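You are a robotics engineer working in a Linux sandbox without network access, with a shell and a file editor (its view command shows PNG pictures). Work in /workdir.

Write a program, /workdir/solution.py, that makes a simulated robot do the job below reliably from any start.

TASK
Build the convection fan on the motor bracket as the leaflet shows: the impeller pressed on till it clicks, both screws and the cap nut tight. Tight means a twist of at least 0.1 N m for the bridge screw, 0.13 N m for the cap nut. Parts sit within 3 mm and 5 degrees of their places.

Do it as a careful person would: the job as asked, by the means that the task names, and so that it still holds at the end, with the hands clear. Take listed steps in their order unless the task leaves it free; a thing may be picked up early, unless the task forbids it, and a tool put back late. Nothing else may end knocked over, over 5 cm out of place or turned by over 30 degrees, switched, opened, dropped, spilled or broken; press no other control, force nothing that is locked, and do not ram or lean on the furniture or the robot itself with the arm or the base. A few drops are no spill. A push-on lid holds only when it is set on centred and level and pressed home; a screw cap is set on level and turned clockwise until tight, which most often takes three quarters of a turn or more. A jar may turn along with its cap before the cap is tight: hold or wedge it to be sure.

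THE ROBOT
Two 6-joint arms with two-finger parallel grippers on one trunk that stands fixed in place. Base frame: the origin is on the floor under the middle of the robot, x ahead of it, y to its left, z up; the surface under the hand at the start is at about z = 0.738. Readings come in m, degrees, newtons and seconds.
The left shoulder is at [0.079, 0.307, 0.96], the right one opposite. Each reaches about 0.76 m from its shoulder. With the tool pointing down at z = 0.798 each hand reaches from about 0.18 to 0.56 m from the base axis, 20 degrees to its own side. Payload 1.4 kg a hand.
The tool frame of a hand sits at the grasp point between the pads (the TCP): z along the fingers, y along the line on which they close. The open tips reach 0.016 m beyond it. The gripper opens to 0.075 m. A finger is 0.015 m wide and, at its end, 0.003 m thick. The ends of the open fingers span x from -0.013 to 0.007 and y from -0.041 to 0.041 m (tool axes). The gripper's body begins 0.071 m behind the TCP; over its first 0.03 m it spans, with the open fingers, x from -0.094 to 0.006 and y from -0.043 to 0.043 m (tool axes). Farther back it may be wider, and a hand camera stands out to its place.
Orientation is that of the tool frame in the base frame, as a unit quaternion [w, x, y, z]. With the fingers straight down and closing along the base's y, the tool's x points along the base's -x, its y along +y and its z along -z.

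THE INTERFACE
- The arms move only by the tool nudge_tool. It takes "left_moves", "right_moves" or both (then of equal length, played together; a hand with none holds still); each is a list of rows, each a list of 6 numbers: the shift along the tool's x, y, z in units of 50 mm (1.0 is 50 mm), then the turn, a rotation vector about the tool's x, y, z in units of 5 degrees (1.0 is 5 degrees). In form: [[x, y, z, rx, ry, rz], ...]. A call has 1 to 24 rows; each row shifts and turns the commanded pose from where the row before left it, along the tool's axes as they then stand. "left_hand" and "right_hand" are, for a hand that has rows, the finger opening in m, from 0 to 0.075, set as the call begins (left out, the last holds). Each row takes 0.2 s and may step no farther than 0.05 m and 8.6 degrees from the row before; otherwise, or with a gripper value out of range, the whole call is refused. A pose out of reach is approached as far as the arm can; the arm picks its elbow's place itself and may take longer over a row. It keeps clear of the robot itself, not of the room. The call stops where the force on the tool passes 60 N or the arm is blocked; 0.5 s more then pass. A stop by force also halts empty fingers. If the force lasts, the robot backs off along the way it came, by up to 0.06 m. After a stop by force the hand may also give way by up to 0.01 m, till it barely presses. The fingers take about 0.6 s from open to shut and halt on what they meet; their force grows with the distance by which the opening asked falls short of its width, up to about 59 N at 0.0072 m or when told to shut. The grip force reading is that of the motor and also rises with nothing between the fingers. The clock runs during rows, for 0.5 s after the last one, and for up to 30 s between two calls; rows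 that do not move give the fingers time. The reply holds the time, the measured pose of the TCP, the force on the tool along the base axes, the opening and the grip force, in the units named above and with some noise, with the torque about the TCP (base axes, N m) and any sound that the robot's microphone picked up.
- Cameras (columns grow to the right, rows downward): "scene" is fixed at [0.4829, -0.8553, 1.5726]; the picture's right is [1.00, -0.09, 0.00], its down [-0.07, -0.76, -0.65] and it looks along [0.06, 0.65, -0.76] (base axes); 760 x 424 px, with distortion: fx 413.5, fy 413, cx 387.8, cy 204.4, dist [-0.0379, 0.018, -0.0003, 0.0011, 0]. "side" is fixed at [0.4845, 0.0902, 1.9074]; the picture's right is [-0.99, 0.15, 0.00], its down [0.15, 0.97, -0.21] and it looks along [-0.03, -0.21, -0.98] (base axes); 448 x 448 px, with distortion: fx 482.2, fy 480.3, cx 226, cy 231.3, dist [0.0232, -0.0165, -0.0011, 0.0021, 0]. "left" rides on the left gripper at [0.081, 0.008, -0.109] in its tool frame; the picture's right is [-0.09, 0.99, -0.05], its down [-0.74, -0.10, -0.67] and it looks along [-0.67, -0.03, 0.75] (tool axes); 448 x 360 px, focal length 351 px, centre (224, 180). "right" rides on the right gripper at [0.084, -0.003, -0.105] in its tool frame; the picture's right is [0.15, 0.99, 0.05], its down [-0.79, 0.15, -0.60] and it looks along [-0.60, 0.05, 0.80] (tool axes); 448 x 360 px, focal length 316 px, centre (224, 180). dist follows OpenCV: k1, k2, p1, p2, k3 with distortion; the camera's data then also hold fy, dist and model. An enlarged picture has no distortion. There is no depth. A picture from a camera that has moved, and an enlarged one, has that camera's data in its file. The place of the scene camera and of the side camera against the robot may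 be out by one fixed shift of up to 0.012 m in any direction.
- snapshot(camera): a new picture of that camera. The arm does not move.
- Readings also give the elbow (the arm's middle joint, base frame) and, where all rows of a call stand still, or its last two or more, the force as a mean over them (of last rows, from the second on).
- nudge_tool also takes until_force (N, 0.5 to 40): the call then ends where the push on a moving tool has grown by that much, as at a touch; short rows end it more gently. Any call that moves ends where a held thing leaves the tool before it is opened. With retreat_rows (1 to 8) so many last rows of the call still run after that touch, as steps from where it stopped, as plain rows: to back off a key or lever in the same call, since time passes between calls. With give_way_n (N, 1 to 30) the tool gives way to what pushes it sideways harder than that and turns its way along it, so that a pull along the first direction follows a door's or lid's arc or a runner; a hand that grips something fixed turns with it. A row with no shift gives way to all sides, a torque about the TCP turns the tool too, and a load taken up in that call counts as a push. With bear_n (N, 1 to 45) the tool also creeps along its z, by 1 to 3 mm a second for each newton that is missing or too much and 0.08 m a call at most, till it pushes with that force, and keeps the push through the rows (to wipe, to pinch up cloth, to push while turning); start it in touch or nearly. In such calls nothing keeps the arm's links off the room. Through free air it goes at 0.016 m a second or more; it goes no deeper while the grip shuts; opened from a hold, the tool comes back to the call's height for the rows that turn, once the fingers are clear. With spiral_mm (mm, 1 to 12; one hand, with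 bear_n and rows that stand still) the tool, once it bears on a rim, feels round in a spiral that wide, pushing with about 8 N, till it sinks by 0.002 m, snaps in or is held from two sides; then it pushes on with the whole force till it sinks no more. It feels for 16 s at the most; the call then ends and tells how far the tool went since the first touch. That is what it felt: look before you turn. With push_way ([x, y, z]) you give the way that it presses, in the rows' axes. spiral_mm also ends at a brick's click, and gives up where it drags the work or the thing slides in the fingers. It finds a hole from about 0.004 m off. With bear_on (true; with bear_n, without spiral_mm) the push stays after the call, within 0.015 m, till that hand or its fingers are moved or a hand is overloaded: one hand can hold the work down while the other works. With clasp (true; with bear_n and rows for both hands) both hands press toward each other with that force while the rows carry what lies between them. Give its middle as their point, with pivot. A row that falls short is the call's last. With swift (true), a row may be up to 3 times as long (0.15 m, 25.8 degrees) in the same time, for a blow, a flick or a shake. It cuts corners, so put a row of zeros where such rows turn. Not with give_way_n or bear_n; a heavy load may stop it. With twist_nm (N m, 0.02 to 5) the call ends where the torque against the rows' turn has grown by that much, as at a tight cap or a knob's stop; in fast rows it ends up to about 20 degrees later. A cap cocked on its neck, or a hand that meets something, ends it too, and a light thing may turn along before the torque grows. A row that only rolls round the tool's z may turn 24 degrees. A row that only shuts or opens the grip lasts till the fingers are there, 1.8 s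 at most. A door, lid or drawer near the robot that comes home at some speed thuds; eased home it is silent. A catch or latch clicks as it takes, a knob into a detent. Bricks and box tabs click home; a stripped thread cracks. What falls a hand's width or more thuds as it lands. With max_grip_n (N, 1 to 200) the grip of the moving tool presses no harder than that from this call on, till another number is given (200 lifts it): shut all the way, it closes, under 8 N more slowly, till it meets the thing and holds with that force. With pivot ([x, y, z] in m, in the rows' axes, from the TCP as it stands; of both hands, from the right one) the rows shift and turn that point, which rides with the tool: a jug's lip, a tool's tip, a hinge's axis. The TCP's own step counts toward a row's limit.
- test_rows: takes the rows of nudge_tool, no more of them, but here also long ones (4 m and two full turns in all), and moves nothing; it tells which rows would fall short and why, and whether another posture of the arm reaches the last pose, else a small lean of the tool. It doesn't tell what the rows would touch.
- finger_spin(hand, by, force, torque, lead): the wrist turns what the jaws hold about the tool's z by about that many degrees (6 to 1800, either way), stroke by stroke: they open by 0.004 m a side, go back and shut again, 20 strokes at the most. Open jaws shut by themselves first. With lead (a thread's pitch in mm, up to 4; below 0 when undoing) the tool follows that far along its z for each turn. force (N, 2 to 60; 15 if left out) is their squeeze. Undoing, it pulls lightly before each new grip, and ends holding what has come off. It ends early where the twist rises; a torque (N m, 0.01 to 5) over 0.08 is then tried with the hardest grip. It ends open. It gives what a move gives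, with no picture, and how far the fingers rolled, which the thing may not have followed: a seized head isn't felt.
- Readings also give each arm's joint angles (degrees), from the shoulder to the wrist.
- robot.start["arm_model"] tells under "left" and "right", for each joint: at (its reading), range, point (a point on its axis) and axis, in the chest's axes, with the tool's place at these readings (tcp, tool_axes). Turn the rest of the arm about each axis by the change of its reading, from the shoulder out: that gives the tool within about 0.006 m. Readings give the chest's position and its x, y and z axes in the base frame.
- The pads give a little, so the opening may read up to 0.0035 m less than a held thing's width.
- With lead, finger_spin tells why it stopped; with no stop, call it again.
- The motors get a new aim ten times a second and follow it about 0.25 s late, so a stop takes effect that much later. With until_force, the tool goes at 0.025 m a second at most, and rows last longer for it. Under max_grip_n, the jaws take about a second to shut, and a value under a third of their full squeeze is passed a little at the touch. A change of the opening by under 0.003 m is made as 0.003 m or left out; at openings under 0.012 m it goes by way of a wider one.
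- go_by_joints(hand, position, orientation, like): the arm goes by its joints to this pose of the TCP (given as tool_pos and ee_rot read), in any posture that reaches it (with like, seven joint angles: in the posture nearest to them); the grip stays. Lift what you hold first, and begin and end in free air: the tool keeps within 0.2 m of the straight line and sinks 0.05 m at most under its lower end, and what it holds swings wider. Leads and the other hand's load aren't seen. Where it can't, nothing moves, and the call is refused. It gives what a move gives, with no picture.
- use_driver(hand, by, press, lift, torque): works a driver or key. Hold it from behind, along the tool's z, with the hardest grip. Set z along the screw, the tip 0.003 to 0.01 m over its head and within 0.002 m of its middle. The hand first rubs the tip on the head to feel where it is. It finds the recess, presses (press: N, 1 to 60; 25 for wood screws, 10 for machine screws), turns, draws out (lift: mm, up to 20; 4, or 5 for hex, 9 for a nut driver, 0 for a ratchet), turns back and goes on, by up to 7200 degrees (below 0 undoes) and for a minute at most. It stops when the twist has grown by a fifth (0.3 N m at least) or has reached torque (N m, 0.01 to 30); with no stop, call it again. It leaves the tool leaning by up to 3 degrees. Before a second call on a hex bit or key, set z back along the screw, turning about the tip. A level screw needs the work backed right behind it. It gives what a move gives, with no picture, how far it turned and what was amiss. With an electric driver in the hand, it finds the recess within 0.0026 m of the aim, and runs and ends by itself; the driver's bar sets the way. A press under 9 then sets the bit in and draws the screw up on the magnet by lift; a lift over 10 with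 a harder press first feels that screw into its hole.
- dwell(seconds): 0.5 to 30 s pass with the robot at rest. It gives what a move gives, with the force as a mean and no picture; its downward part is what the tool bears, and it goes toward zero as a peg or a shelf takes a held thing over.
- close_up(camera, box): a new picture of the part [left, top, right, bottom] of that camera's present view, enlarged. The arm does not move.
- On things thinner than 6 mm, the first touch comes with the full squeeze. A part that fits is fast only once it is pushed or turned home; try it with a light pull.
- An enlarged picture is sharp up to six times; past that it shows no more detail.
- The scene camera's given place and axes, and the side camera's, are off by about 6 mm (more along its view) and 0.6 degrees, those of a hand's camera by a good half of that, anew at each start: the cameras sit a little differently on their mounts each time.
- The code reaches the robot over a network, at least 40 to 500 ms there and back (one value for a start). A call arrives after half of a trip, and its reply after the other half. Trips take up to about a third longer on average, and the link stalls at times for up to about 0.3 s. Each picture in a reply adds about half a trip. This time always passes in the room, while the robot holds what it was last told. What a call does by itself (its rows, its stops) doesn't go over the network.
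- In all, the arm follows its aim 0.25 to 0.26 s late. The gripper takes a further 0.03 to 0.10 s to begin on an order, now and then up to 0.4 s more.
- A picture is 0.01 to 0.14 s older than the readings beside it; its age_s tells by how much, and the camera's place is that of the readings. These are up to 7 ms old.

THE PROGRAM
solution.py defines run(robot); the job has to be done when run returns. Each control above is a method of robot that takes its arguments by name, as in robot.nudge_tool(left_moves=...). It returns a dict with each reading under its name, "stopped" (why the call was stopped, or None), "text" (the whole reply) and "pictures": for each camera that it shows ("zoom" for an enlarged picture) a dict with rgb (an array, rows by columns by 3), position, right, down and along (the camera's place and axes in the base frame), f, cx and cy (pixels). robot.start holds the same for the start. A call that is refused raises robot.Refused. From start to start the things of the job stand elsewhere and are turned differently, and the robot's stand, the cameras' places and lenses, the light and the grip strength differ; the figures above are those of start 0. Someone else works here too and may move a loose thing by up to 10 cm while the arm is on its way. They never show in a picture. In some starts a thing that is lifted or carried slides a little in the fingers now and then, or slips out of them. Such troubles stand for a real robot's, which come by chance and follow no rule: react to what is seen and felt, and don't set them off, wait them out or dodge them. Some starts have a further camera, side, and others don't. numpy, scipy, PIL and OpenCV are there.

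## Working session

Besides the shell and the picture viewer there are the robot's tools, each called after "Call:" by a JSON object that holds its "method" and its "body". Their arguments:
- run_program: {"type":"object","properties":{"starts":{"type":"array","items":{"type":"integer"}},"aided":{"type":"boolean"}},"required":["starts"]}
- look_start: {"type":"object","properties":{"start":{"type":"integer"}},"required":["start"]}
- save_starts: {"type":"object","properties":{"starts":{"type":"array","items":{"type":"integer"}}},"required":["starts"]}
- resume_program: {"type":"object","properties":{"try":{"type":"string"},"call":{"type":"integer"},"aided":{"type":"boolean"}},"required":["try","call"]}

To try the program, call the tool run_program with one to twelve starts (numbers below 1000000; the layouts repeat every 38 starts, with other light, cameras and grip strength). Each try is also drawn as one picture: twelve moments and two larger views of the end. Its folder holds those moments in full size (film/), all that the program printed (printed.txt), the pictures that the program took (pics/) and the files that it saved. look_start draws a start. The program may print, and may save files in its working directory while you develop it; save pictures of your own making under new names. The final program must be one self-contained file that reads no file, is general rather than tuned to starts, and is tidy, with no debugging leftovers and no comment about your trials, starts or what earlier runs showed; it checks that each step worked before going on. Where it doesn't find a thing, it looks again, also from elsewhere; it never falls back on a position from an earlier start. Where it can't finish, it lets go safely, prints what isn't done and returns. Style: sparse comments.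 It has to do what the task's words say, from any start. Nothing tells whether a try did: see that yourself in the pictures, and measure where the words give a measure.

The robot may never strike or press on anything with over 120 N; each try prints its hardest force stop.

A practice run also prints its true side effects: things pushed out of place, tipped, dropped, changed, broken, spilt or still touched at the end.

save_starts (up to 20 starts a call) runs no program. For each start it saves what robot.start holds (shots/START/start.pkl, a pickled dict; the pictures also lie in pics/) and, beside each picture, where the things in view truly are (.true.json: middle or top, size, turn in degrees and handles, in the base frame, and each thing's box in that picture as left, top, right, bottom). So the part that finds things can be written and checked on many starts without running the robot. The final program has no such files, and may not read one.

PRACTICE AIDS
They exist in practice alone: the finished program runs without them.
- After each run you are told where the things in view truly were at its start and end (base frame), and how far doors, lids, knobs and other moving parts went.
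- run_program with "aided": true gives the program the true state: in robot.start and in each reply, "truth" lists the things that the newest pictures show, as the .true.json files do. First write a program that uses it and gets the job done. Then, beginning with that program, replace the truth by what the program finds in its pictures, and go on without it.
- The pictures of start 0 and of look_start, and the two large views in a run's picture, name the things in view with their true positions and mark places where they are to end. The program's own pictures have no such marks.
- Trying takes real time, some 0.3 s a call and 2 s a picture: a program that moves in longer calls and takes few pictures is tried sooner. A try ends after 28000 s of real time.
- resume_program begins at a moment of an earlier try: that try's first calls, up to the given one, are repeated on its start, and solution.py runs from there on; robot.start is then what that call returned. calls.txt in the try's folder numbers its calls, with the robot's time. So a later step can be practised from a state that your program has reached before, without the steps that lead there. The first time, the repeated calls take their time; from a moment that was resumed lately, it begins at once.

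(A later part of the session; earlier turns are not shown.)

View /workdir/runs/001_start0/leaf.png

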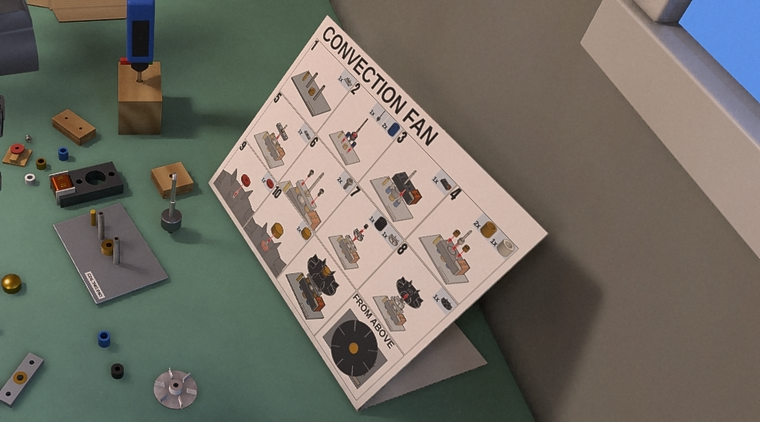

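View /workdir/runs/001_start0/leaf1.png

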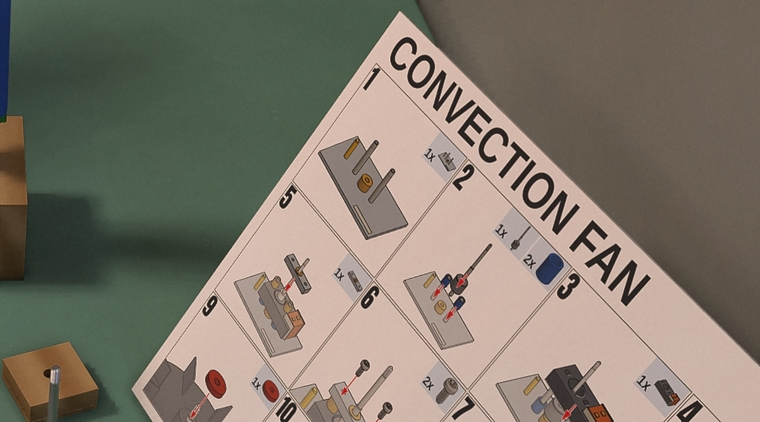

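View /workdir/runs/001_start0/parts1.png

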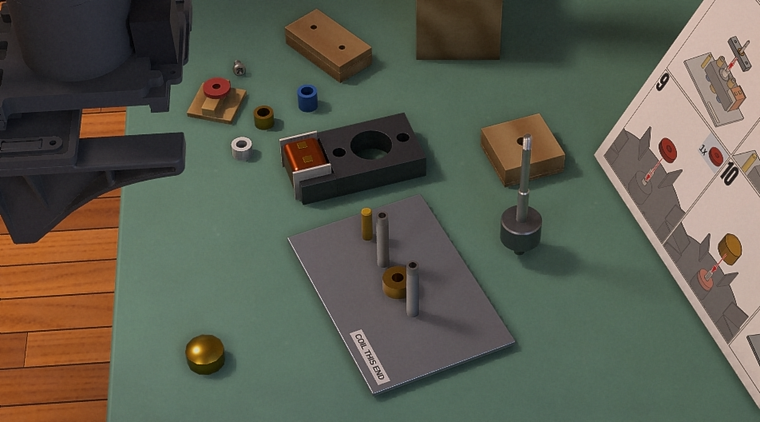

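View /workdir/runs/001_start0/parts2.png

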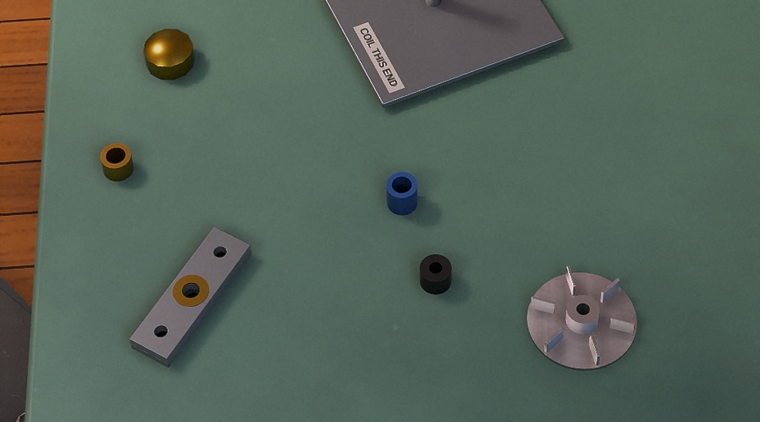

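View /workdir/runs/001_start0/parts4.png

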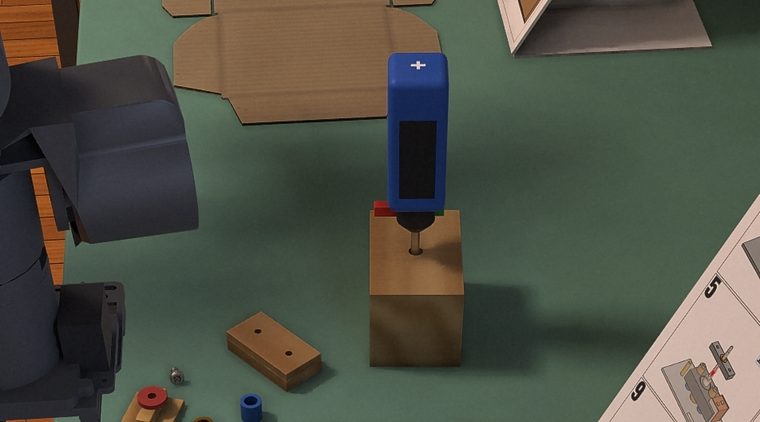

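```bash
cd /workdir; cat > show.py <<'EOF'
import json,glob,pickle,sys
import numpy as np
from PIL import Image
def truth(s):
    d={}
    for f in sorted(glob.glob(f'shots/{s}/pics/*.true.json')):
        for t in json.load(open(f))['things']:
            d[(t['name'],tuple(t['centre']))]=t
    return list(d.values())
if __name__=='__main__':
  for s in range(20):
    st=pickle.load(open(f'shots/{s}/start.pkl','rb'))
    print('==',s,list(st['pictures']), st['pictures']['scene']['position'], st['pictures']['scene']['rgb'].shape, st['pictures']['scene']['f'], st['pictures']['left']['f'], st['pictures']['right']['f'])
    for t in sorted(truth(s),key=lambda t:t['name']):
        if s<4 or t['name'] in('motor bracket','motor rotor','bridge screw') or t['tilt']>3:print('  ',t['name'],t['centre'],t['size'],t['yaw'],t['tilt'],t['foot_top_z'])
EOF
python3 show.py
python3 - <<'EOF'
from PIL import Image
import pickle
for k in range(2):
    W=Image.new('RGB',(760*2,424*3))
    for i in range(6):
        st=pickle.load(open(f'/workdir/shots/{1+k*6+i}/start.pkl','rb'))
        W.paste(Image.fromarray(st['pictures']['scene']['rgb']),((i%2)*760,(i//2)*424))
    W.save(f'/workdir/pics/m{k}.png')
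EOF
```

```text
== 0 ['scene', 'right', 'left', 'side'] [ 0.4829 -0.8553  1.5726] (424, 760, 3) 413.5 350.6 316.4
   bearing bridge [0.414, -0.326, 0.742] [0.074, 0.022, 0.009] 54.0 0 [0.738, 0.747]
   bridge screw [0.383, 0.206, 0.742] [0.011, 0.011, 0.016] 58.0 76 [0.733, 0.75]
   bridge screw [0.438, 0.132, 0.742] [0.011, 0.011, 0.016] 173.0 76 [0.732, 0.751]
   cap nut [0.406, -0.173, 0.746] [0.027, 0.027, 0.017] 96.0 0 [0.738, 0.755]
   cooling disc [0.605, -0.359, 0.744] [0.054, 0.054, 0.012] -142.0 0 [0.738, 0.75]
   fan impeller [0.612, -0.513, 0.747] [0.136, 0.136, 0.018] -79.0 0 [0.738, 0.756]
   fiber washer [0.421, 0.094, 0.753] [0.022, 0.022, 0.004] 72.0 0 [0.751, 0.755]
   long spacer [0.493, 0.082, 0.746] [0.016, 0.016, 0.016] 104.0 0 [0.738, 0.754]
   long spacer [0.523, -0.279, 0.746] [0.016, 0.016, 0.016] 89.0 0 [0.738, 0.754]
   motor bracket [0.546, -0.127, 0.767] [0.16, 0.11, 0.058] -72.0 0 [0.738, 0.796]
   motor rotor [0.639, -0.097, 0.797] [0.03, 0.03, 0.119] -1.0 0 [0.738, 0.857]
   motor stator [0.523, 0.006, 0.752] [0.104, 0.054, 0.029] -168.0 0 [0.738, 0.767]
   shaft collar [0.535, -0.328, 0.744] [0.016, 0.016, 0.012] 39.0 0 [0.738, 0.75]
   short spacer [0.377, -0.242, 0.744] [0.016, 0.016, 0.012] 11.0 0 [0.738, 0.75]
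   short spacer [0.457, 0.065, 0.744] [0.016, 0.016, 0.012] 1.0 0 [0.738, 0.75]
   thrust bush [0.438, 0.032, 0.743] [0.016, 0.016, 0.01] -1.0 0 [0.738, 0.748]
== 1 ['scene', 'right', 'left', 'side'] [ 0.0513 -0.7382  1.4559] (424, 760, 3) 478.9 327.8 344.8
   bearing bridge [0.311, -0.133, 0.74] [0.074, 0.022, 0.009] 23.0 0 [0.735, 0.744]
   bridge screw [0.415, 0.183, 0.739] [0.011, 0.011, 0.016] 18.0 76 [0.731, 0.748]
   bridge screw [0.36, 0.164, 0.739] [0.011, 0.011, 0.016] 124.0 76 [0.731, 0.748]
   cap nut [0.665, 0.22, 0.744] [0.027, 0.027, 0.017] 19.0 0 [0.735, 0.752]
   cooling disc [0.528, -0.287, 0.741] [0.054, 0.054, 0.012] 175.0 0 [0.735, 0.747]
   fan impeller [0.465, -0.417, 0.744] [0.136, 0.136, 0.018] -4.0 0 [0.735, 0.753]
   fiber washer [0.272, -0.324, 0.751] [0.022, 0.022, 0.004] -87.0 0 [0.749, 0.753]
   long spacer [0.51, 0.034, 0.743] [0.016, 0.016, 0.016] -102.0 0 [0.735, 0.751]
   long spacer [0.564, -0.216, 0.743] [0.016, 0.016, 0.016] -2.0 0 [0.735, 0.751]
   motor bracket [0.436, -0.187, 0.764] [0.16, 0.11, 0.058] 14.0 0 [0.735, 0.793]
   motor rotor [0.404, 0.12, 0.795] [0.03, 0.03, 0.119] -72.0 0 [0.735, 0.854]
   motor stator [0.459, -0.027, 0.75] [0.104, 0.054, 0.029] -132.0 0 [0.735, 0.764]
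   shaft collar [0.317, -0.359, 0.741] [0.016, 0.016, 0.012] -96.0 0 [0.735, 0.747]
   short spacer [0.263, -0.265, 0.741] [0.016, 0.016, 0.012] -142.0 0 [0.735, 0.747]
   short spacer [0.306, -0.421, 0.741] [0.016, 0.016, 0.012] -109.0 0 [0.735, 0.747]
   thrust bush [0.566, 0.203, 0.74] [0.016, 0.016, 0.01] -174.0 0 [0.735, 0.746]
== 2 ['scene', 'right', 'left', 'side'] [ 0.1397 -0.9417  1.4572] (424, 760, 3) 518.8 306.2 380.1
   bearing bridge [0.379, -0.137, 0.746] [0.074, 0.022, 0.009] -44.0 0 [0.741, 0.75]
   bridge screw [0.414, 0.01, 0.746] [0.011, 0.011, 0.016] 177.0 76 [0.736, 0.755]
   bridge screw [0.63, 0.207, 0.746] [0.011, 0.011, 0.016] 18.0 76 [0.737, 0.754]
   cap nut [0.355, -0.3, 0.75] [0.027, 0.027, 0.017] 153.0 0 [0.741, 0.758]
   cooling disc [0.595, -0.225, 0.747] [0.054, 0.054, 0.012] -77.0 0 [0.741, 0.753]
   fan impeller [0.492, -0.575, 0.75] [0.136, 0.136, 0.018] 93.0 0 [0.741, 0.759]
   fiber washer [0.567, -0.375, 0.756] [0.022, 0.022, 0.004] 30.0 0 [0.754, 0.758]
   long spacer [0.617, -0.285, 0.749] [0.016, 0.016, 0.016] -29.0 0 [0.741, 0.757]
   long spacer [0.314, -0.286, 0.749] [0.016, 0.016, 0.016] -164.0 0 [0.741, 0.757]
   motor bracket [0.49, -0.184, 0.77] [0.16, 0.11, 0.058] -100.0 0 [0.741, 0.799]
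   motor rotor [0.595, -0.101, 0.801] [0.03, 0.03, 0.119] 76.0 0 [0.741, 0.86]
   motor stator [0.515, 0.025, 0.756] [0.104, 0.054, 0.029] 47.0 0 [0.741, 0.77]
   shaft collar [0.539, -0.444, 0.747] [0.016, 0.016, 0.012] -22.0 0 [0.741, 0.753]
   short spacer [0.386, 0.085, 0.747] [0.016, 0.016, 0.012] 161.0 0 [0.741, 0.753]
   short spacer [0.43, -0.357, 0.747] [0.016, 0.016, 0.012] -119.0 0 [0.741, 0.753]
   thrust bush [0.343, -0.203, 0.747] [0.016, 0.016, 0.01] -100.0 0 [0.741, 0.752]
== 3 ['scene', 'right', 'left', 'side'] [0.4238 0.7035 1.4089] (424, 760, 3) 484.6 375.9 378.6
   bearing bridge [0.324, -0.208, 0.741] [0.074, 0.022, 0.009] -29.0 0 [0.736, 0.745]
   bridge screw [0.296, -0.114, 0.74] [0.011, 0.011, 0.016] -9.0 76 [0.732, 0.749]
   bridge screw [0.522, 0.117, 0.74] [0.011, 0.011, 0.016] 119.0 76 [0.731, 0.75]
   cap nut [0.301, -0.087, 0.745] [0.027, 0.027, 0.017] 114.0 0 [0.736, 0.753]
   cooling disc [0.321, -0.35, 0.742] [0.054, 0.054, 0.012] -53.0 0 [0.736, 0.748]
   fan impeller [0.466, -0.486, 0.745] [0.136, 0.136, 0.018] -53.0 0 [0.736, 0.754]
   fiber washer [0.497, -0.311, 0.75] [0.022, 0.022, 0.004] 84.0 0 [0.748, 0.752]
   long spacer [0.339, -0.292, 0.744] [0.016, 0.016, 0.016] -108.0 0 [0.736, 0.752]
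   long spacer [0.443, -0.32, 0.744] [0.016, 0.016, 0.016] 149.0 0 [0.736, 0.752]
   motor bracket [0.495, -0.157, 0.765] [0.16, 0.11, 0.058] 21.0 0 [0.736, 0.794]
   motor rotor [0.564, -0.338, 0.796] [0.03, 0.03, 0.119] 142.0 0 [0.736, 0.855]
   motor stator [0.456, 0.006, 0.751] [0.104, 0.054, 0.029] 174.0 0 [0.736, 0.765]
   shaft collar [0.248, -0.306, 0.742] [0.016, 0.016, 0.012] 117.0 0 [0.736, 0.748]
   short spacer [0.603, 0.25, 0.742] [0.016, 0.016, 0.012] -43.0 0 [0.736, 0.748]
   short spacer [0.348, -0.115, 0.742] [0.016, 0.016, 0.012] -149.0 0 [0.736, 0.748]
   thrust bush [0.471, 0.074, 0.742] [0.016, 0.016, 0.01] 174.0 0 [0.736, 0.747]
== 4 ['scene', 'right', 'left', 'side'] [0.8327 0.4315 1.5648] (424, 760, 3) 560.2 344.4 350.4
   bridge screw [0.414, 0.179, 0.74] [0.011, 0.011, 0.016] 128.0 76 [0.731, 0.748]
   bridge screw [0.622, 0.049, 0.74] [0.011, 0.011, 0.016] 33.0 76 [0.731, 0.748]
   motor bracket [0.55, -0.085, 0.764] [0.16, 0.11, 0.058] -33.0 0 [0.735, 0.793]
   motor rotor [0.526, 0.177, 0.795] [0.03, 0.03, 0.119] 103.0 0 [0.735, 0.854]
== 5 ['scene', 'right', 'left', 'side'] [ 0.149  -0.885   1.1732] (424, 760, 3) 554.6 309.6 318.7
   bridge screw [0.468, 0.128, 0.744] [0.011, 0.011, 0.016] 74.0 76 [0.736, 0.753]
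   bridge screw [0.505, 0.288, 0.744] [0.011, 0.011, 0.016] 56.0 76 [0.735, 0.754]
   motor bracket [0.524, -0.02, 0.769] [0.16, 0.11, 0.058] 173.0 0 [0.74, 0.798]
   motor rotor [0.316, 0.03, 0.8] [0.03, 0.03, 0.119] -81.0 0 [0.74, 0.859]
== 6 ['scene', 'right', 'left', 'side'] [ 0.3892 -0.7268  1.7092] (424, 760, 3) 518.2 318.1 310.4
   motor bracket [0.564, -0.226, 0.759] [0.16, 0.11, 0.058] -114.0 0 [0.73, 0.788]
   motor rotor [0.405, -0.279, 0.79] [0.03, 0.03, 0.119] 22.0 0 [0.73, 0.849]Traceback (most recent call last):
  File "/workdir/show.py", line 15, in <module>
    if s<4 or t['name'] in('motor bracket','motor rotor','bridge screw') or t['tilt']>3:print('  ',t['name'],t['centre'],t['size'],t['yaw'],t['tilt'],t['foot_top_z'])
                                                                            ~^^^^^^^^
KeyError: 'tilt'
```

View /workdir/pics/m0.png

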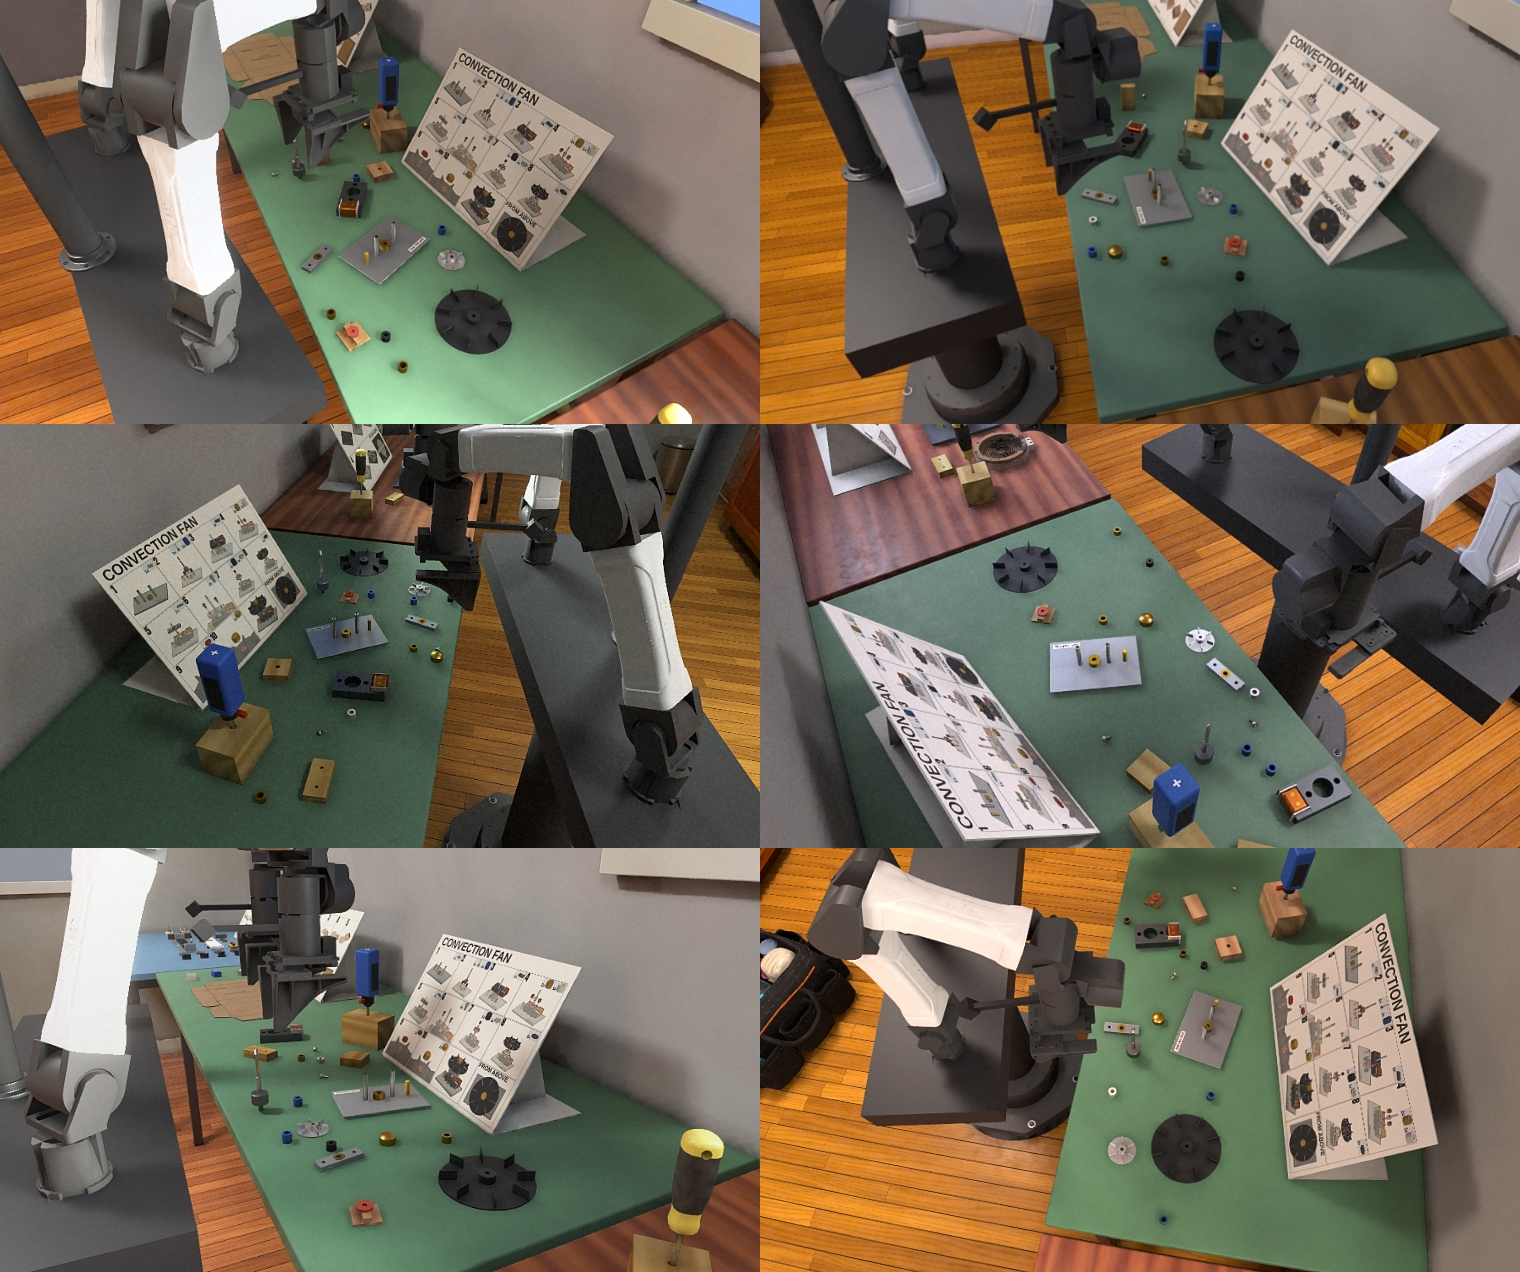

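```bash
cd /workdir; python3 - <<'EOF'
from show import *
import collections
D=collections.defaultdict(list)
for s in range(20):
    st=pickle.load(open(f'shots/{s}/start.pkl','rb'))
    P=st['pictures']
    print('==',s,list(P), P['scene']['position'], P['scene']['f'], P['left']['f'], P['right']['f'], P['side']['position'] if 'side' in P else '', st['left_tool_pos'], st['right_tool_pos'],len(truth(s)))
    for t in truth(s):
        D[t['name']].append((s,t))
        if 'tilt' not in t: print(t)
        elif t['tilt']>3 and t['name']!='bridge screw': print(t)
for k,v in D.items():
    print(k, set(tuple(t['size']) for s,t in v), set(t.get('tilt') for s,t in v))
    print('   ',' '.join(f"{s}:({t['centre'][0]:.2f},{t['centre'][1]:.2f})" for s,t in v if 'centre' in t))
print([t['yaw'] for s,t in D['motor bracket']])
EOF
cat > solution.py <<'EOF'
import numpy as np, pickle
def run(robot):
    out=[]
    for y in range(25,270,55):
        for x in range(455,680,105):
            r = robot.close_up(camera='scene', box=[x,y,x+126,y+70])
            out.append(r['pictures']['zoom'])
    pickle.dump(out,open('z.pkl','wb'))
EOF
```

```text
== 0 ['scene', 'right', 'left', 'side'] [ 0.4829 -0.8553  1.5726] 413.5 350.6 316.4 [0.4845 0.0902 1.9074] [0.2933, 0.4084, 0.9733] [0.3373, -0.2454, 1.0043] 16
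== 1 ['scene', 'right', 'left', 'side'] [ 0.0513 -0.7382  1.4559] 478.9 327.8 344.8 [0.1685 0.3085 1.809 ] [0.3525, 0.4824, 0.9552] [0.296, -0.151, 1.0217] 16
== 2 ['scene', 'right', 'left', 'side'] [ 0.1397 -0.9417  1.4572] 518.8 306.2 380.1 [0.531  0.0287 1.9061] [0.3045, 0.3825, 0.9582] [0.2666, -0.29, 0.9556] 16
== 3 ['scene', 'right', 'left', 'side'] [0.4238 0.7035 1.4089] 484.6 375.9 378.6 [0.9267 0.3641 1.533 ] [0.2691, -0.0192, 0.955] [0.2846, -0.2724, 1.0012] 16
== 4 ['scene', 'right', 'left', 'side'] [0.8327 0.4315 1.5648] 560.2 344.4 350.4 [ 0.2755 -0.1813  1.8096] [0.3277, 0.2256, 0.9511] [0.3503, -0.487, 0.9511] 16
== 5 ['scene', 'right', 'left', 'side'] [ 0.149  -0.885   1.1732] 554.6 309.6 318.7 [ 0.6014 -0.6185  1.6116] [0.3433, 0.1961, 0.956] [0.3143, -0.1056, 0.9559] 16
== 6 ['scene', 'right', 'left', 'side'] [ 0.3892 -0.7268  1.7092] 518.2 318.1 310.4 [ 0.0702 -0.2353  2.1739] [0.3146, 0.3498, 0.9429] [0.2469, -0.3372, 0.9451] 16
{'name': 'return box right lid wing', 'centre': [0.59, 0.52, 0.732], 'handles': [[0.571, 0.511, 0.732]], 'moves': 'turns', 'axis': [0.21, 0.98, 0.0], 'pivot': [0.611, 0.519, 0.732], 'now': 0.0, 'shut_open': [90.0, 0.0], 'box': [25, 115, 61, 140]}
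== 7 ['scene', 'right', 'left', 'side'] [-0.0155 -0.7077  1.4146] 554.6 375.8 344.3 [0.2448 0.0967 1.8126] [0.3045, 0.1377, 0.9949] [0.3422, -0.196, 0.9636] 16
== 8 ['scene', 'right', 'left', 'side'] [0.0917 0.9179 1.1972] 546.3 362.3 367.7 [ 0.482  -0.6432  1.6184] [0.2986, 0.2577, 0.9643] [0.2929, -0.406, 0.9602] 16
== 9 ['scene', 'right', 'left', 'side'] [0.6187 0.6148 1.6107] 536.8 335.6 361.8 [ 0.0906 -0.179   1.7905] [0.2467, 0.4814, 0.9832] [0.2769, -0.4394, 0.9816] 16
== 10 ['scene', 'right', 'left', 'side'] [0.6396 0.643  1.5907] 538.3 354.6 317.8 [ 0.2546 -0.1493  1.8268] [0.3235, 0.2293, 0.9515] [0.2758, -0.4371, 0.9835] 16
== 11 ['scene', 'right', 'left', 'side'] [ 0.2317 -0.5896  1.6235] 509.2 355.4 352.8 [ 0.1925 -0.8946  1.0546] [0.2871, 0.2718, 0.9464] [0.2681, 0.0256, 0.9489] 16
== 12 ['scene', 'right', 'left', 'side'] [ 0.7114 -0.1708  1.7786] 569.9 376.0 344.3 [0.2127 0.8213 1.7934] [0.2641, 0.054, 1.0089] [0.31, -0.2461, 0.9968] 16
== 13 ['scene', 'right', 'left', 'side'] [ 0.1553 -0.8206  1.4477] 520.5 355.7 374.9 [ 0.6051 -0.3633  2.1668] [0.287, 0.1696, 0.9833] [0.3101, -0.1147, 0.9817] 16
== 14 ['scene', 'right', 'left', 'side'] [0.5296 0.6238 1.5044] 452.6 306.6 316.1 [ 0.1098 -0.3193  1.7706] [0.2871, 0.1688, 0.9928] [0.2689, -0.4513, 0.9999] 16
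== 15 ['scene', 'right', 'left', 'side'] [0.6943 0.2417 1.5754] 502.4 343.4 325.3 [ 0.0248 -0.14    1.6929] [0.2655, 0.0511, 0.982] [0.3162, -0.2935, 0.9778] 16
== 16 ['scene', 'right', 'left', 'side'] [0.0399 0.6379 1.3525] 491.9 383.3 362.3 [ 0.5224 -0.0723  1.7926] [0.298, 0.1447, 1.0203] [0.2774, -0.4354, 1.0013] 16
== 17 ['scene', 'right', 'left', 'side'] [0.2089 0.4349 1.6653] 517.6 304.3 331.6 [ 0.5059 -0.7906  1.5017] [0.2969, 0.4004, 0.962] [0.3322, -0.3069, 0.9629] 16
== 18 ['scene', 'right', 'left', 'side'] [ 0.0071 -0.8482  1.5484] 560.2 329.2 307.5 [ 0.2425 -0.0612  1.9443] [0.297, 0.3997, 0.9606] [0.3175, -0.2381, 0.9618] 16
== 19 ['scene', 'right', 'left', 'side'] [ 0.1457 -0.7594  1.4301] 543.7 348.7 381.6 [-0.1412 -0.01    2.1301] [0.3377, 0.2079, 0.9566] [0.321, -0.0895, 0.9576] 16
motor bracket {(0.16, 0.11, 0.058)} {0}
    0:(0.55,-0.13) 1:(0.44,-0.19) 2:(0.49,-0.18) 3:(0.49,-0.16) 4:(0.55,-0.09) 5:(0.52,-0.02) 6:(0.56,-0.23) 7:(0.65,-0.10) 8:(0.55,0.09) 9:(0.60,-0.03) 10:(0.54,0.04) 11:(0.41,0.08) 12:(0.48,-0.07) 13:(0.49,-0.02) 14:(0.44,-0.01) 15:(0.35,-0.11) 16:(0.56,0.03) 17:(0.54,-0.09) 18:(0.48,-0.20) 19:(0.46,0.01)
long spacer {(0.016, 0.016, 0.016)} {0}
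    0:(0.49,0.08) 0:(0.52,-0.28) 1:(0.51,0.03) 1:(0.56,-0.22) 2:(0.62,-0.28) 2:(0.31,-0.29) 3:(0.34,-0.29) 3:(0.44,-0.32) 4:(0.45,0.26) 4:(0.46,0.21) 5:(0.33,-0.10) 5:(0.38,0.02) 6:(0.56,-0.38) 6:(0.45,-0.61) 7:(0.38,-0.13) 7:(0.48,0.00) 8:(0.65,-0.03) 8:(0.41,0.09) 9:(0.71,0.17) 9:(0.43,0.06) 10:(0.38,0.40) 10:(0.40,0.10) 11:(0.55,-0.03) 11:(0.27,-0.04) 12:(0.52,-0.27) 12:(0.38,-0.17) 13:(0.34,-0.05) 13:(0.26,0.26) 14:(0.29,-0.09) 14:(0.30,-0.19) 15:(0.26,-0.36) 15:(0.52,0.11) 16:(0.69,-0.10) 16:(0.42,0.01) 17:(0.41,-0.08) 17:(0.57,-0.27) 18:(0.29,-0.35) 18:(0.33,-0.55) 19:(0.28,-0.13) 19:(0.37,0.36)
short spacer {(0.016, 0.016, 0.012)} {0}
    0:(0.38,-0.24) 0:(0.46,0.07) 1:(0.26,-0.27) 1:(0.31,-0.42) 2:(0.39,0.09) 2:(0.43,-0.36) 3:(0.60,0.25) 3:(0.35,-0.12) 4:(0.48,-0.16) 4:(0.30,-0.34) 5:(0.46,0.24) 5:(0.56,-0.20) 6:(0.40,0.07) 6:(0.53,-0.03) 7:(0.47,-0.23) 7:(0.37,-0.26) 8:(0.41,-0.10) 8:(0.69,-0.12) 9:(0.41,0.15) 9:(0.48,0.04) 10:(0.47,-0.37) 10:(0.47,0.24) 11:(0.46,-0.10) 11:(0.27,0.05) 12:(0.39,0.06) 12:(0.28,-0.36) 13:(0.42,-0.15) 13:(0.34,-0.39) 14:(0.34,0.18) 14:(0.45,-0.12) 15:(0.51,-0.10) 15:(0.32,0.14) 16:(0.43,0.18) 16:(0.47,0.29) 17:(0.32,-0.24) 17:(0.39,-0.24) 18:(0.35,-0.37) 19:(0.24,-0.19) 19:(0.54,0.43)
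motor rotor {(0.03, 0.03, 0.119)} {0}
    0:(0.64,-0.10) 1:(0.40,0.12) 2:(0.59,-0.10) 3:(0.56,-0.34) 4:(0.53,0.18) 5:(0.32,0.03) 6:(0.41,-0.28) 7:(0.73,0.12) 8:(0.37,0.17) 9:(0.48,0.41) 10:(0.40,0.24) 11:(0.43,0.34) 12:(0.34,-0.03) 13:(0.59,-0.05) 14:(0.58,0.09) 15:(0.55,-0.17) 16:(0.41,0.08) 17:(0.52,-0.21) 18:(0.65,-0.18) 19:(0.31,0.19)
motor stator {(0.104, 0.054, 0.029)} {0}
    0:(0.52,0.01) 1:(0.46,-0.03) 2:(0.52,0.03) 3:(0.46,0.01) 4:(0.43,0.33) 5:(0.45,0.41) 6:(0.47,0.02) 7:(0.51,0.14) 8:(0.43,0.47) 9:(0.52,0.21) 10:(0.65,0.05) 11:(0.21,0.38) 12:(0.51,0.08) 13:(0.31,0.08) 14:(0.43,0.17) 15:(0.41,0.01) 16:(0.51,0.19) 17:(0.47,0.16) 18:(0.61,0.21) 19:(0.42,0.20)
thrust bush {(0.016, 0.016, 0.01)} {0}
    0:(0.44,0.03) 1:(0.57,0.20) 2:(0.34,-0.20) 3:(0.47,0.07) 4:(0.37,0.14) 5:(0.49,0.22) 6:(0.36,-0.36) 7:(0.60,0.04) 8:(0.44,0.14) 9:(0.39,-0.10) 10:(0.38,-0.08) 11:(0.40,-0.16) 12:(0.59,0.23) 13:(0.38,-0.03) 14:(0.52,0.27) 15:(0.29,0.03) 16:(0.35,0.34) 17:(0.66,0.26) 18:(0.52,-0.32) 19:(0.29,0.02)
bearing bridge {(0.074, 0.022, 0.009)} {0}
    0:(0.41,-0.33) 1:(0.31,-0.13) 2:(0.38,-0.14) 3:(0.32,-0.21) 4:(0.38,0.08) 5:(0.38,-0.19) 6:(0.38,-0.22) 7:(0.44,0.08) 8:(0.55,-0.16) 9:(0.37,-0.21) 10:(0.47,-0.23) 11:(0.35,-0.12) 12:(0.38,0.00) 13:(0.45,-0.21) 14:(0.50,-0.26) 15:(0.36,0.07) 16:(0.38,0.25) 17:(0.37,-0.18) 18:(0.44,-0.05) 19:(0.31,0.12)
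cooling disc {(0.054, 0.054, 0.012)} {0}
    0:(0.60,-0.36) 1:(0.53,-0.29) 2:(0.59,-0.23) 3:(0.32,-0.35) 4:(0.36,-0.01) 5:(0.38,-0.08) 6:(0.38,-0.48) 7:(0.42,-0.08) 8:(0.53,-0.01) 9:(0.44,-0.07) 10:(0.43,-0.02) 11:(0.26,0.10) 12:(0.46,-0.20) 13:(0.38,-0.09) 14:(0.30,0.00) 15:(0.43,-0.21) 16:(0.47,-0.06) 17:(0.35,-0.30) 18:(0.33,-0.12) 19:(0.43,-0.15)
shaft collar {(0.016, 0.016, 0.012)} {0}
    0:(0.54,-0.33) 1:(0.32,-0.36) 2:(0.54,-0.44) 3:(0.25,-0.31) 4:(0.31,-0.22) 5:(0.39,-0.15) 6:(0.57,-0.07) 7:(0.37,-0.10) 8:(0.54,-0.28) 9:(0.50,-0.21) 10:(0.56,-0.18) 11:(0.49,-0.33) 12:(0.48,0.33) 13:(0.49,-0.35) 14:(0.35,0.24) 15:(0.52,-0.22) 16:(0.72,-0.02) 17:(0.68,-0.07) 18:(0.35,-0.25) 19:(0.29,-0.23)
fiber washer {(0.022, 0.022, 0.004)} {0}
    0:(0.42,0.09) 1:(0.27,-0.32) 2:(0.57,-0.38) 3:(0.50,-0.31) 4:(0.56,-0.24) 5:(0.37,-0.33) 6:(0.47,0.13) 7:(0.56,-0.03) 8:(0.48,0.23) 9:(0.33,-0.35) 10:(0.63,-0.07) 11:(0.28,0.21) 12:(0.63,-0.23) 13:(0.62,-0.14) 14:(0.48,-0.17) 15:(0.34,-0.25) 16:(0.58,-0.13) 17:(0.39,-0.01) 18:(0.45,-0.43) 19:(0.55,0.11)
bridge screw {(0.011, 0.011, 0.016)} {75, 76}
    0:(0.38,0.21) 0:(0.44,0.13) 1:(0.41,0.18) 1:(0.36,0.16) 2:(0.41,0.01) 2:(0.63,0.21) 3:(0.30,-0.11) 3:(0.52,0.12) 4:(0.41,0.18) 4:(0.62,0.05) 5:(0.47,0.13) 5:(0.51,0.29) 7:(0.48,0.27) 7:(0.68,0.27) 8:(0.34,0.24) 8:(0.53,0.23) 9:(0.42,0.34) 9:(0.48,0.25) 10:(0.43,0.29) 10:(0.35,0.05) 11:(0.40,0.40) 11:(0.26,0.26) 12:(0.59,0.10) 12:(0.64,-0.01) 13:(0.31,0.18) 13:(0.44,0.18) 14:(0.42,0.32) 14:(0.30,0.33) 15:(0.46,-0.14) 15:(0.51,0.14) 16:(0.38,0.07) 16:(0.40,0.34) 17:(0.56,0.07) 17:(0.64,0.10) 18:(0.52,-0.08) 18:(0.43,-0.04) 19:(0.42,0.24) 19:(0.27,0.28)
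fan impeller {(0.136, 0.136, 0.018)} {0}
    0:(0.61,-0.51) 1:(0.47,-0.42) 2:(0.49,-0.57) 3:(0.47,-0.49) 4:(0.52,-0.38) 5:(0.55,-0.33) 6:(0.50,-0.48) 7:(0.55,-0.40) 8:(0.68,-0.30) 9:(0.46,-0.38) 10:(0.67,-0.32) 11:(0.62,-0.22) 12:(0.46,-0.41) 13:(0.67,-0.29) 14:(0.43,-0.36) 15:(0.47,-0.40) 16:(0.52,-0.29) 17:(0.49,-0.43) 18:(0.51,-0.56) 19:(0.49,-0.33)
cap nut {(0.027, 0.027, 0.017)} {0}
    0:(0.41,-0.17) 1:(0.67,0.22) 2:(0.35,-0.30) 3:(0.30,-0.09) 4:(0.41,-0.11) 5:(0.47,-0.17) 6:(0.46,-0.20) 7:(0.58,-0.27) 8:(0.42,-0.16) 9:(0.33,-0.13) 10:(0.52,-0.07) 11:(0.33,-0.05) 12:(0.30,-0.30) 13:(0.31,-0.17) 14:(0.41,-0.16) 15:(0.39,-0.31) 16:(0.34,0.14) 17:(0.34,-0.44) 18:(0.37,0.06) 19:(0.39,-0.09)
washer rest {(0.038, 0.038, 0.014), (0.037, 0.037, 0.013)} {0}
    6:(0.47,0.13) 18:(0.45,-0.43)Traceback (most recent call last):
  File "<stdin>", line 13, in <module>
  File "<stdin>", line 13, in <genexpr>
KeyError: 'size'
```

Call:
{"method": "run_program", "body": {"starts": [2]}}

```text
start 2: the program crashed; ended at 0 s after 3 calls; force stops 0; side effects: none; picture: runs/003_start2/film.png
truly, at the start (base frame, m): motor bracket middle [0.49, -0.184, 0.77], turned -100.0 degrees; long spacer middle [0.617, -0.285, 0.749], turned -29.0 degrees; short spacer middle [0.386, 0.085, 0.747], turned 161.0 degrees; long spacer middle [0.314, -0.286, 0.749], turned -164.0 degrees; short spacer middle [0.43, -0.357, 0.747], turned -119.0 degrees; motor rotor middle [0.595, -0.101, 0.801], turned 76.0 degrees; motor stator middle [0.515, 0.025, 0.756], turned 47.0 degrees; thrust bush middle [0.343, -0.203, 0.747], turned -100.0 degrees; bearing bridge middle [0.379, -0.137, 0.746], turned -44.0 degrees; cooling disc middle [0.595, -0.225, 0.747], turned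 -77.0 degrees; shaft collar middle [0.539, -0.444, 0.747], turned -22.0 degrees; fiber washer middle [0.567, -0.375, 0.756], turned 30.0 degrees; bridge screw middle [0.414, 0.01, 0.746], turned 177.0 degrees; bridge screw middle [0.63, 0.207, 0.746], turned 18.0 degrees; fan impeller middle [0.492, -0.575, 0.75], turned 93.0 degrees; cap nut middle [0.355, -0.3, 0.75], turned 153.0 degrees
truly, at the end (base frame, m): motor bracket middle [0.49, -0.184, 0.77], turned -100.0 degrees; long spacer middle [0.617, -0.285, 0.749], turned -29.0 degrees; short spacer middle [0.386, 0.085, 0.747], turned 161.0 degrees; long spacer middle [0.314, -0.286, 0.749], turned -164.0 degrees; short spacer middle [0.43, -0.357, 0.747], turned -119.0 degrees; motor rotor middle [0.595, -0.101, 0.801], turned 76.0 degrees; motor stator middle [0.515, 0.025, 0.756], turned 47.0 degrees; thrust bush middle [0.343, -0.203, 0.747], turned -100.0 degrees; bearing bridge middle [0.379, -0.137, 0.746], turned -44.0 degrees; cooling disc middle [0.595, -0.225, 0.747], turned -77.0 degrees; shaft collar middle [0.539, -0.444, 0.747], turned -22.0 degrees; fiber washer middle [0.567, -0.375, 0.756], turned 30.0 degrees; bridge screw middle [0.414, 0.01, 0.746], turned 177.0 degrees; bridge screw middle [0.63, 0.207, 0.746], turned 18.0 degrees; fan impeller middle [0.492, -0.575, 0.75], turned 93.0 degrees; cap nut middle [0.355, -0.3, 0.75], turned 153.0 degrees
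Traceback (most recent call last):
  File "solution.py", line 6, in run
    r = robot.close_up(camera='scene', box=[x,y,x+126,y+70])
Refused: 791 is not a number from 0 to 760
```

```bash
cd /workdir; cat > solution.py <<'EOF'
import numpy as np, pickle
def run(robot):
    out=[]
    for y in range(25,270,60):
        for x in (455,565):
            r = robot.close_up(camera='scene', box=[x,y,x+126,y+70])
            out.append(r['pictures']['zoom'])
    pickle.dump(out,open('z.pkl','wb'))
EOF
```

```text
(no output)
```

Call:
{"method": "run_program", "body": {"starts": [2], "aided": true}}

```text
start 2: the program ran to its end; ended at 1 s after 10 calls; force stops 0; side effects: none; picture: runs/004_start2/film.png
truly, at the start (base frame, m): motor bracket middle [0.49, -0.184, 0.77], turned -100.0 degrees; long spacer middle [0.617, -0.285, 0.749], turned -29.0 degrees; short spacer middle [0.386, 0.085, 0.747], turned 161.0 degrees; long spacer middle [0.314, -0.286, 0.749], turned -164.0 degrees; short spacer middle [0.43, -0.357, 0.747], turned -119.0 degrees; motor rotor middle [0.595, -0.101, 0.801], turned 76.0 degrees; motor stator middle [0.515, 0.025, 0.756], turned 47.0 degrees; thrust bush middle [0.343, -0.203, 0.747], turned -100.0 degrees; bearing bridge middle [0.379, -0.137, 0.746], turned -44.0 degrees; cooling disc middle [0.595, -0.225, 0.747], turned -77.0 degrees; shaft collar middle [0.539, -0.444, 0.747], turned -22.0 degrees; fiber washer middle [0.567, -0.375, 0.756], turned 30.0 degrees; bridge screw middle [0.414, 0.01, 0.746], turned 177.0 degrees; bridge screw middle [0.63, 0.207, 0.746], turned 18.0 degrees; fan impeller middle [0.492, -0.575, 0.75], turned 93.0 degrees; cap nut middle [0.355, -0.3, 0.75], turned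 153.0 degrees
truly, at the end (base frame, m): motor bracket middle [0.49, -0.184, 0.77], turned -100.0 degrees; long spacer middle [0.617, -0.285, 0.749], turned -29.0 degrees; short spacer middle [0.386, 0.085, 0.747], turned 161.0 degrees; long spacer middle [0.314, -0.286, 0.749], turned -164.0 degrees; short spacer middle [0.43, -0.357, 0.747], turned -119.0 degrees; motor rotor middle [0.595, -0.101, 0.801], turned 76.0 degrees; motor stator middle [0.515, 0.025, 0.756], turned 47.0 degrees; thrust bush middle [0.343, -0.203, 0.747], turned -100.0 degrees; bearing bridge middle [0.379, -0.137, 0.746], turned -44.0 degrees; cooling disc middle [0.595, -0.225, 0.747], turned -77.0 degrees; shaft collar middle [0.539, -0.444, 0.747], turned -22.0 degrees; fiber washer middle [0.567, -0.375, 0.756], turned 30.0 degrees; bridge screw middle [0.414, 0.01, 0.746], turned 177.0 degrees; bridge screw middle [0.63, 0.207, 0.746], turned 18.0 degrees; fan impeller middle [0.492, -0.575, 0.75], turned 93.0 degrees; cap nut middle [0.355, -0.3, 0.75], turned 153.0 degrees
```

```bash
cd /workdir; python3 - <<'EOF'
import pickle,cv2,numpy as np
Z=pickle.load(open('runs/004_start2/z.pkl','rb'))
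F=Z[0]['f']
W=np.zeros((2000,1600,3),np.uint8)
ox,oy=Z[0]['cx'],Z[0]['cy']
for z in Z:
    s=F/z['f']
    M=np.array([[s,0,ox-s*z['cx']],[0,s,oy-s*z['cy']]])
    w=cv2.warpAffine(z['rgb'],M,(1600,2000)); m=cv2.warpAffine(np.ones(z['rgb'].shape[:2]),M,(1600,2000))>.999
    W[m]=w[m]
cv2.imwrite('pics/leafraw.png',cv2.resize(W[...,::-1],None,fx=.5,fy=.5,interpolation=cv2.INTER_AREA))
src=np.float32([[(531-455)*6,(29-25)*6],[(680-455)*6,(125-25)*6],[(568-455)*6,(266-25)*6],[(460-455)*6,(147-25)*6]])
H=cv2.getPerspectiveTransform(src,np.float32([[30,30],[1770,30],[1770,1270],[30,1270]]))
cv2.imwrite('pics/leaf.png',cv2.warpPerspective(W,H,(1800,1300),flags=cv2.INTER_CUBIC)[...,::-1])
EOF
```

```text
(no output)
```

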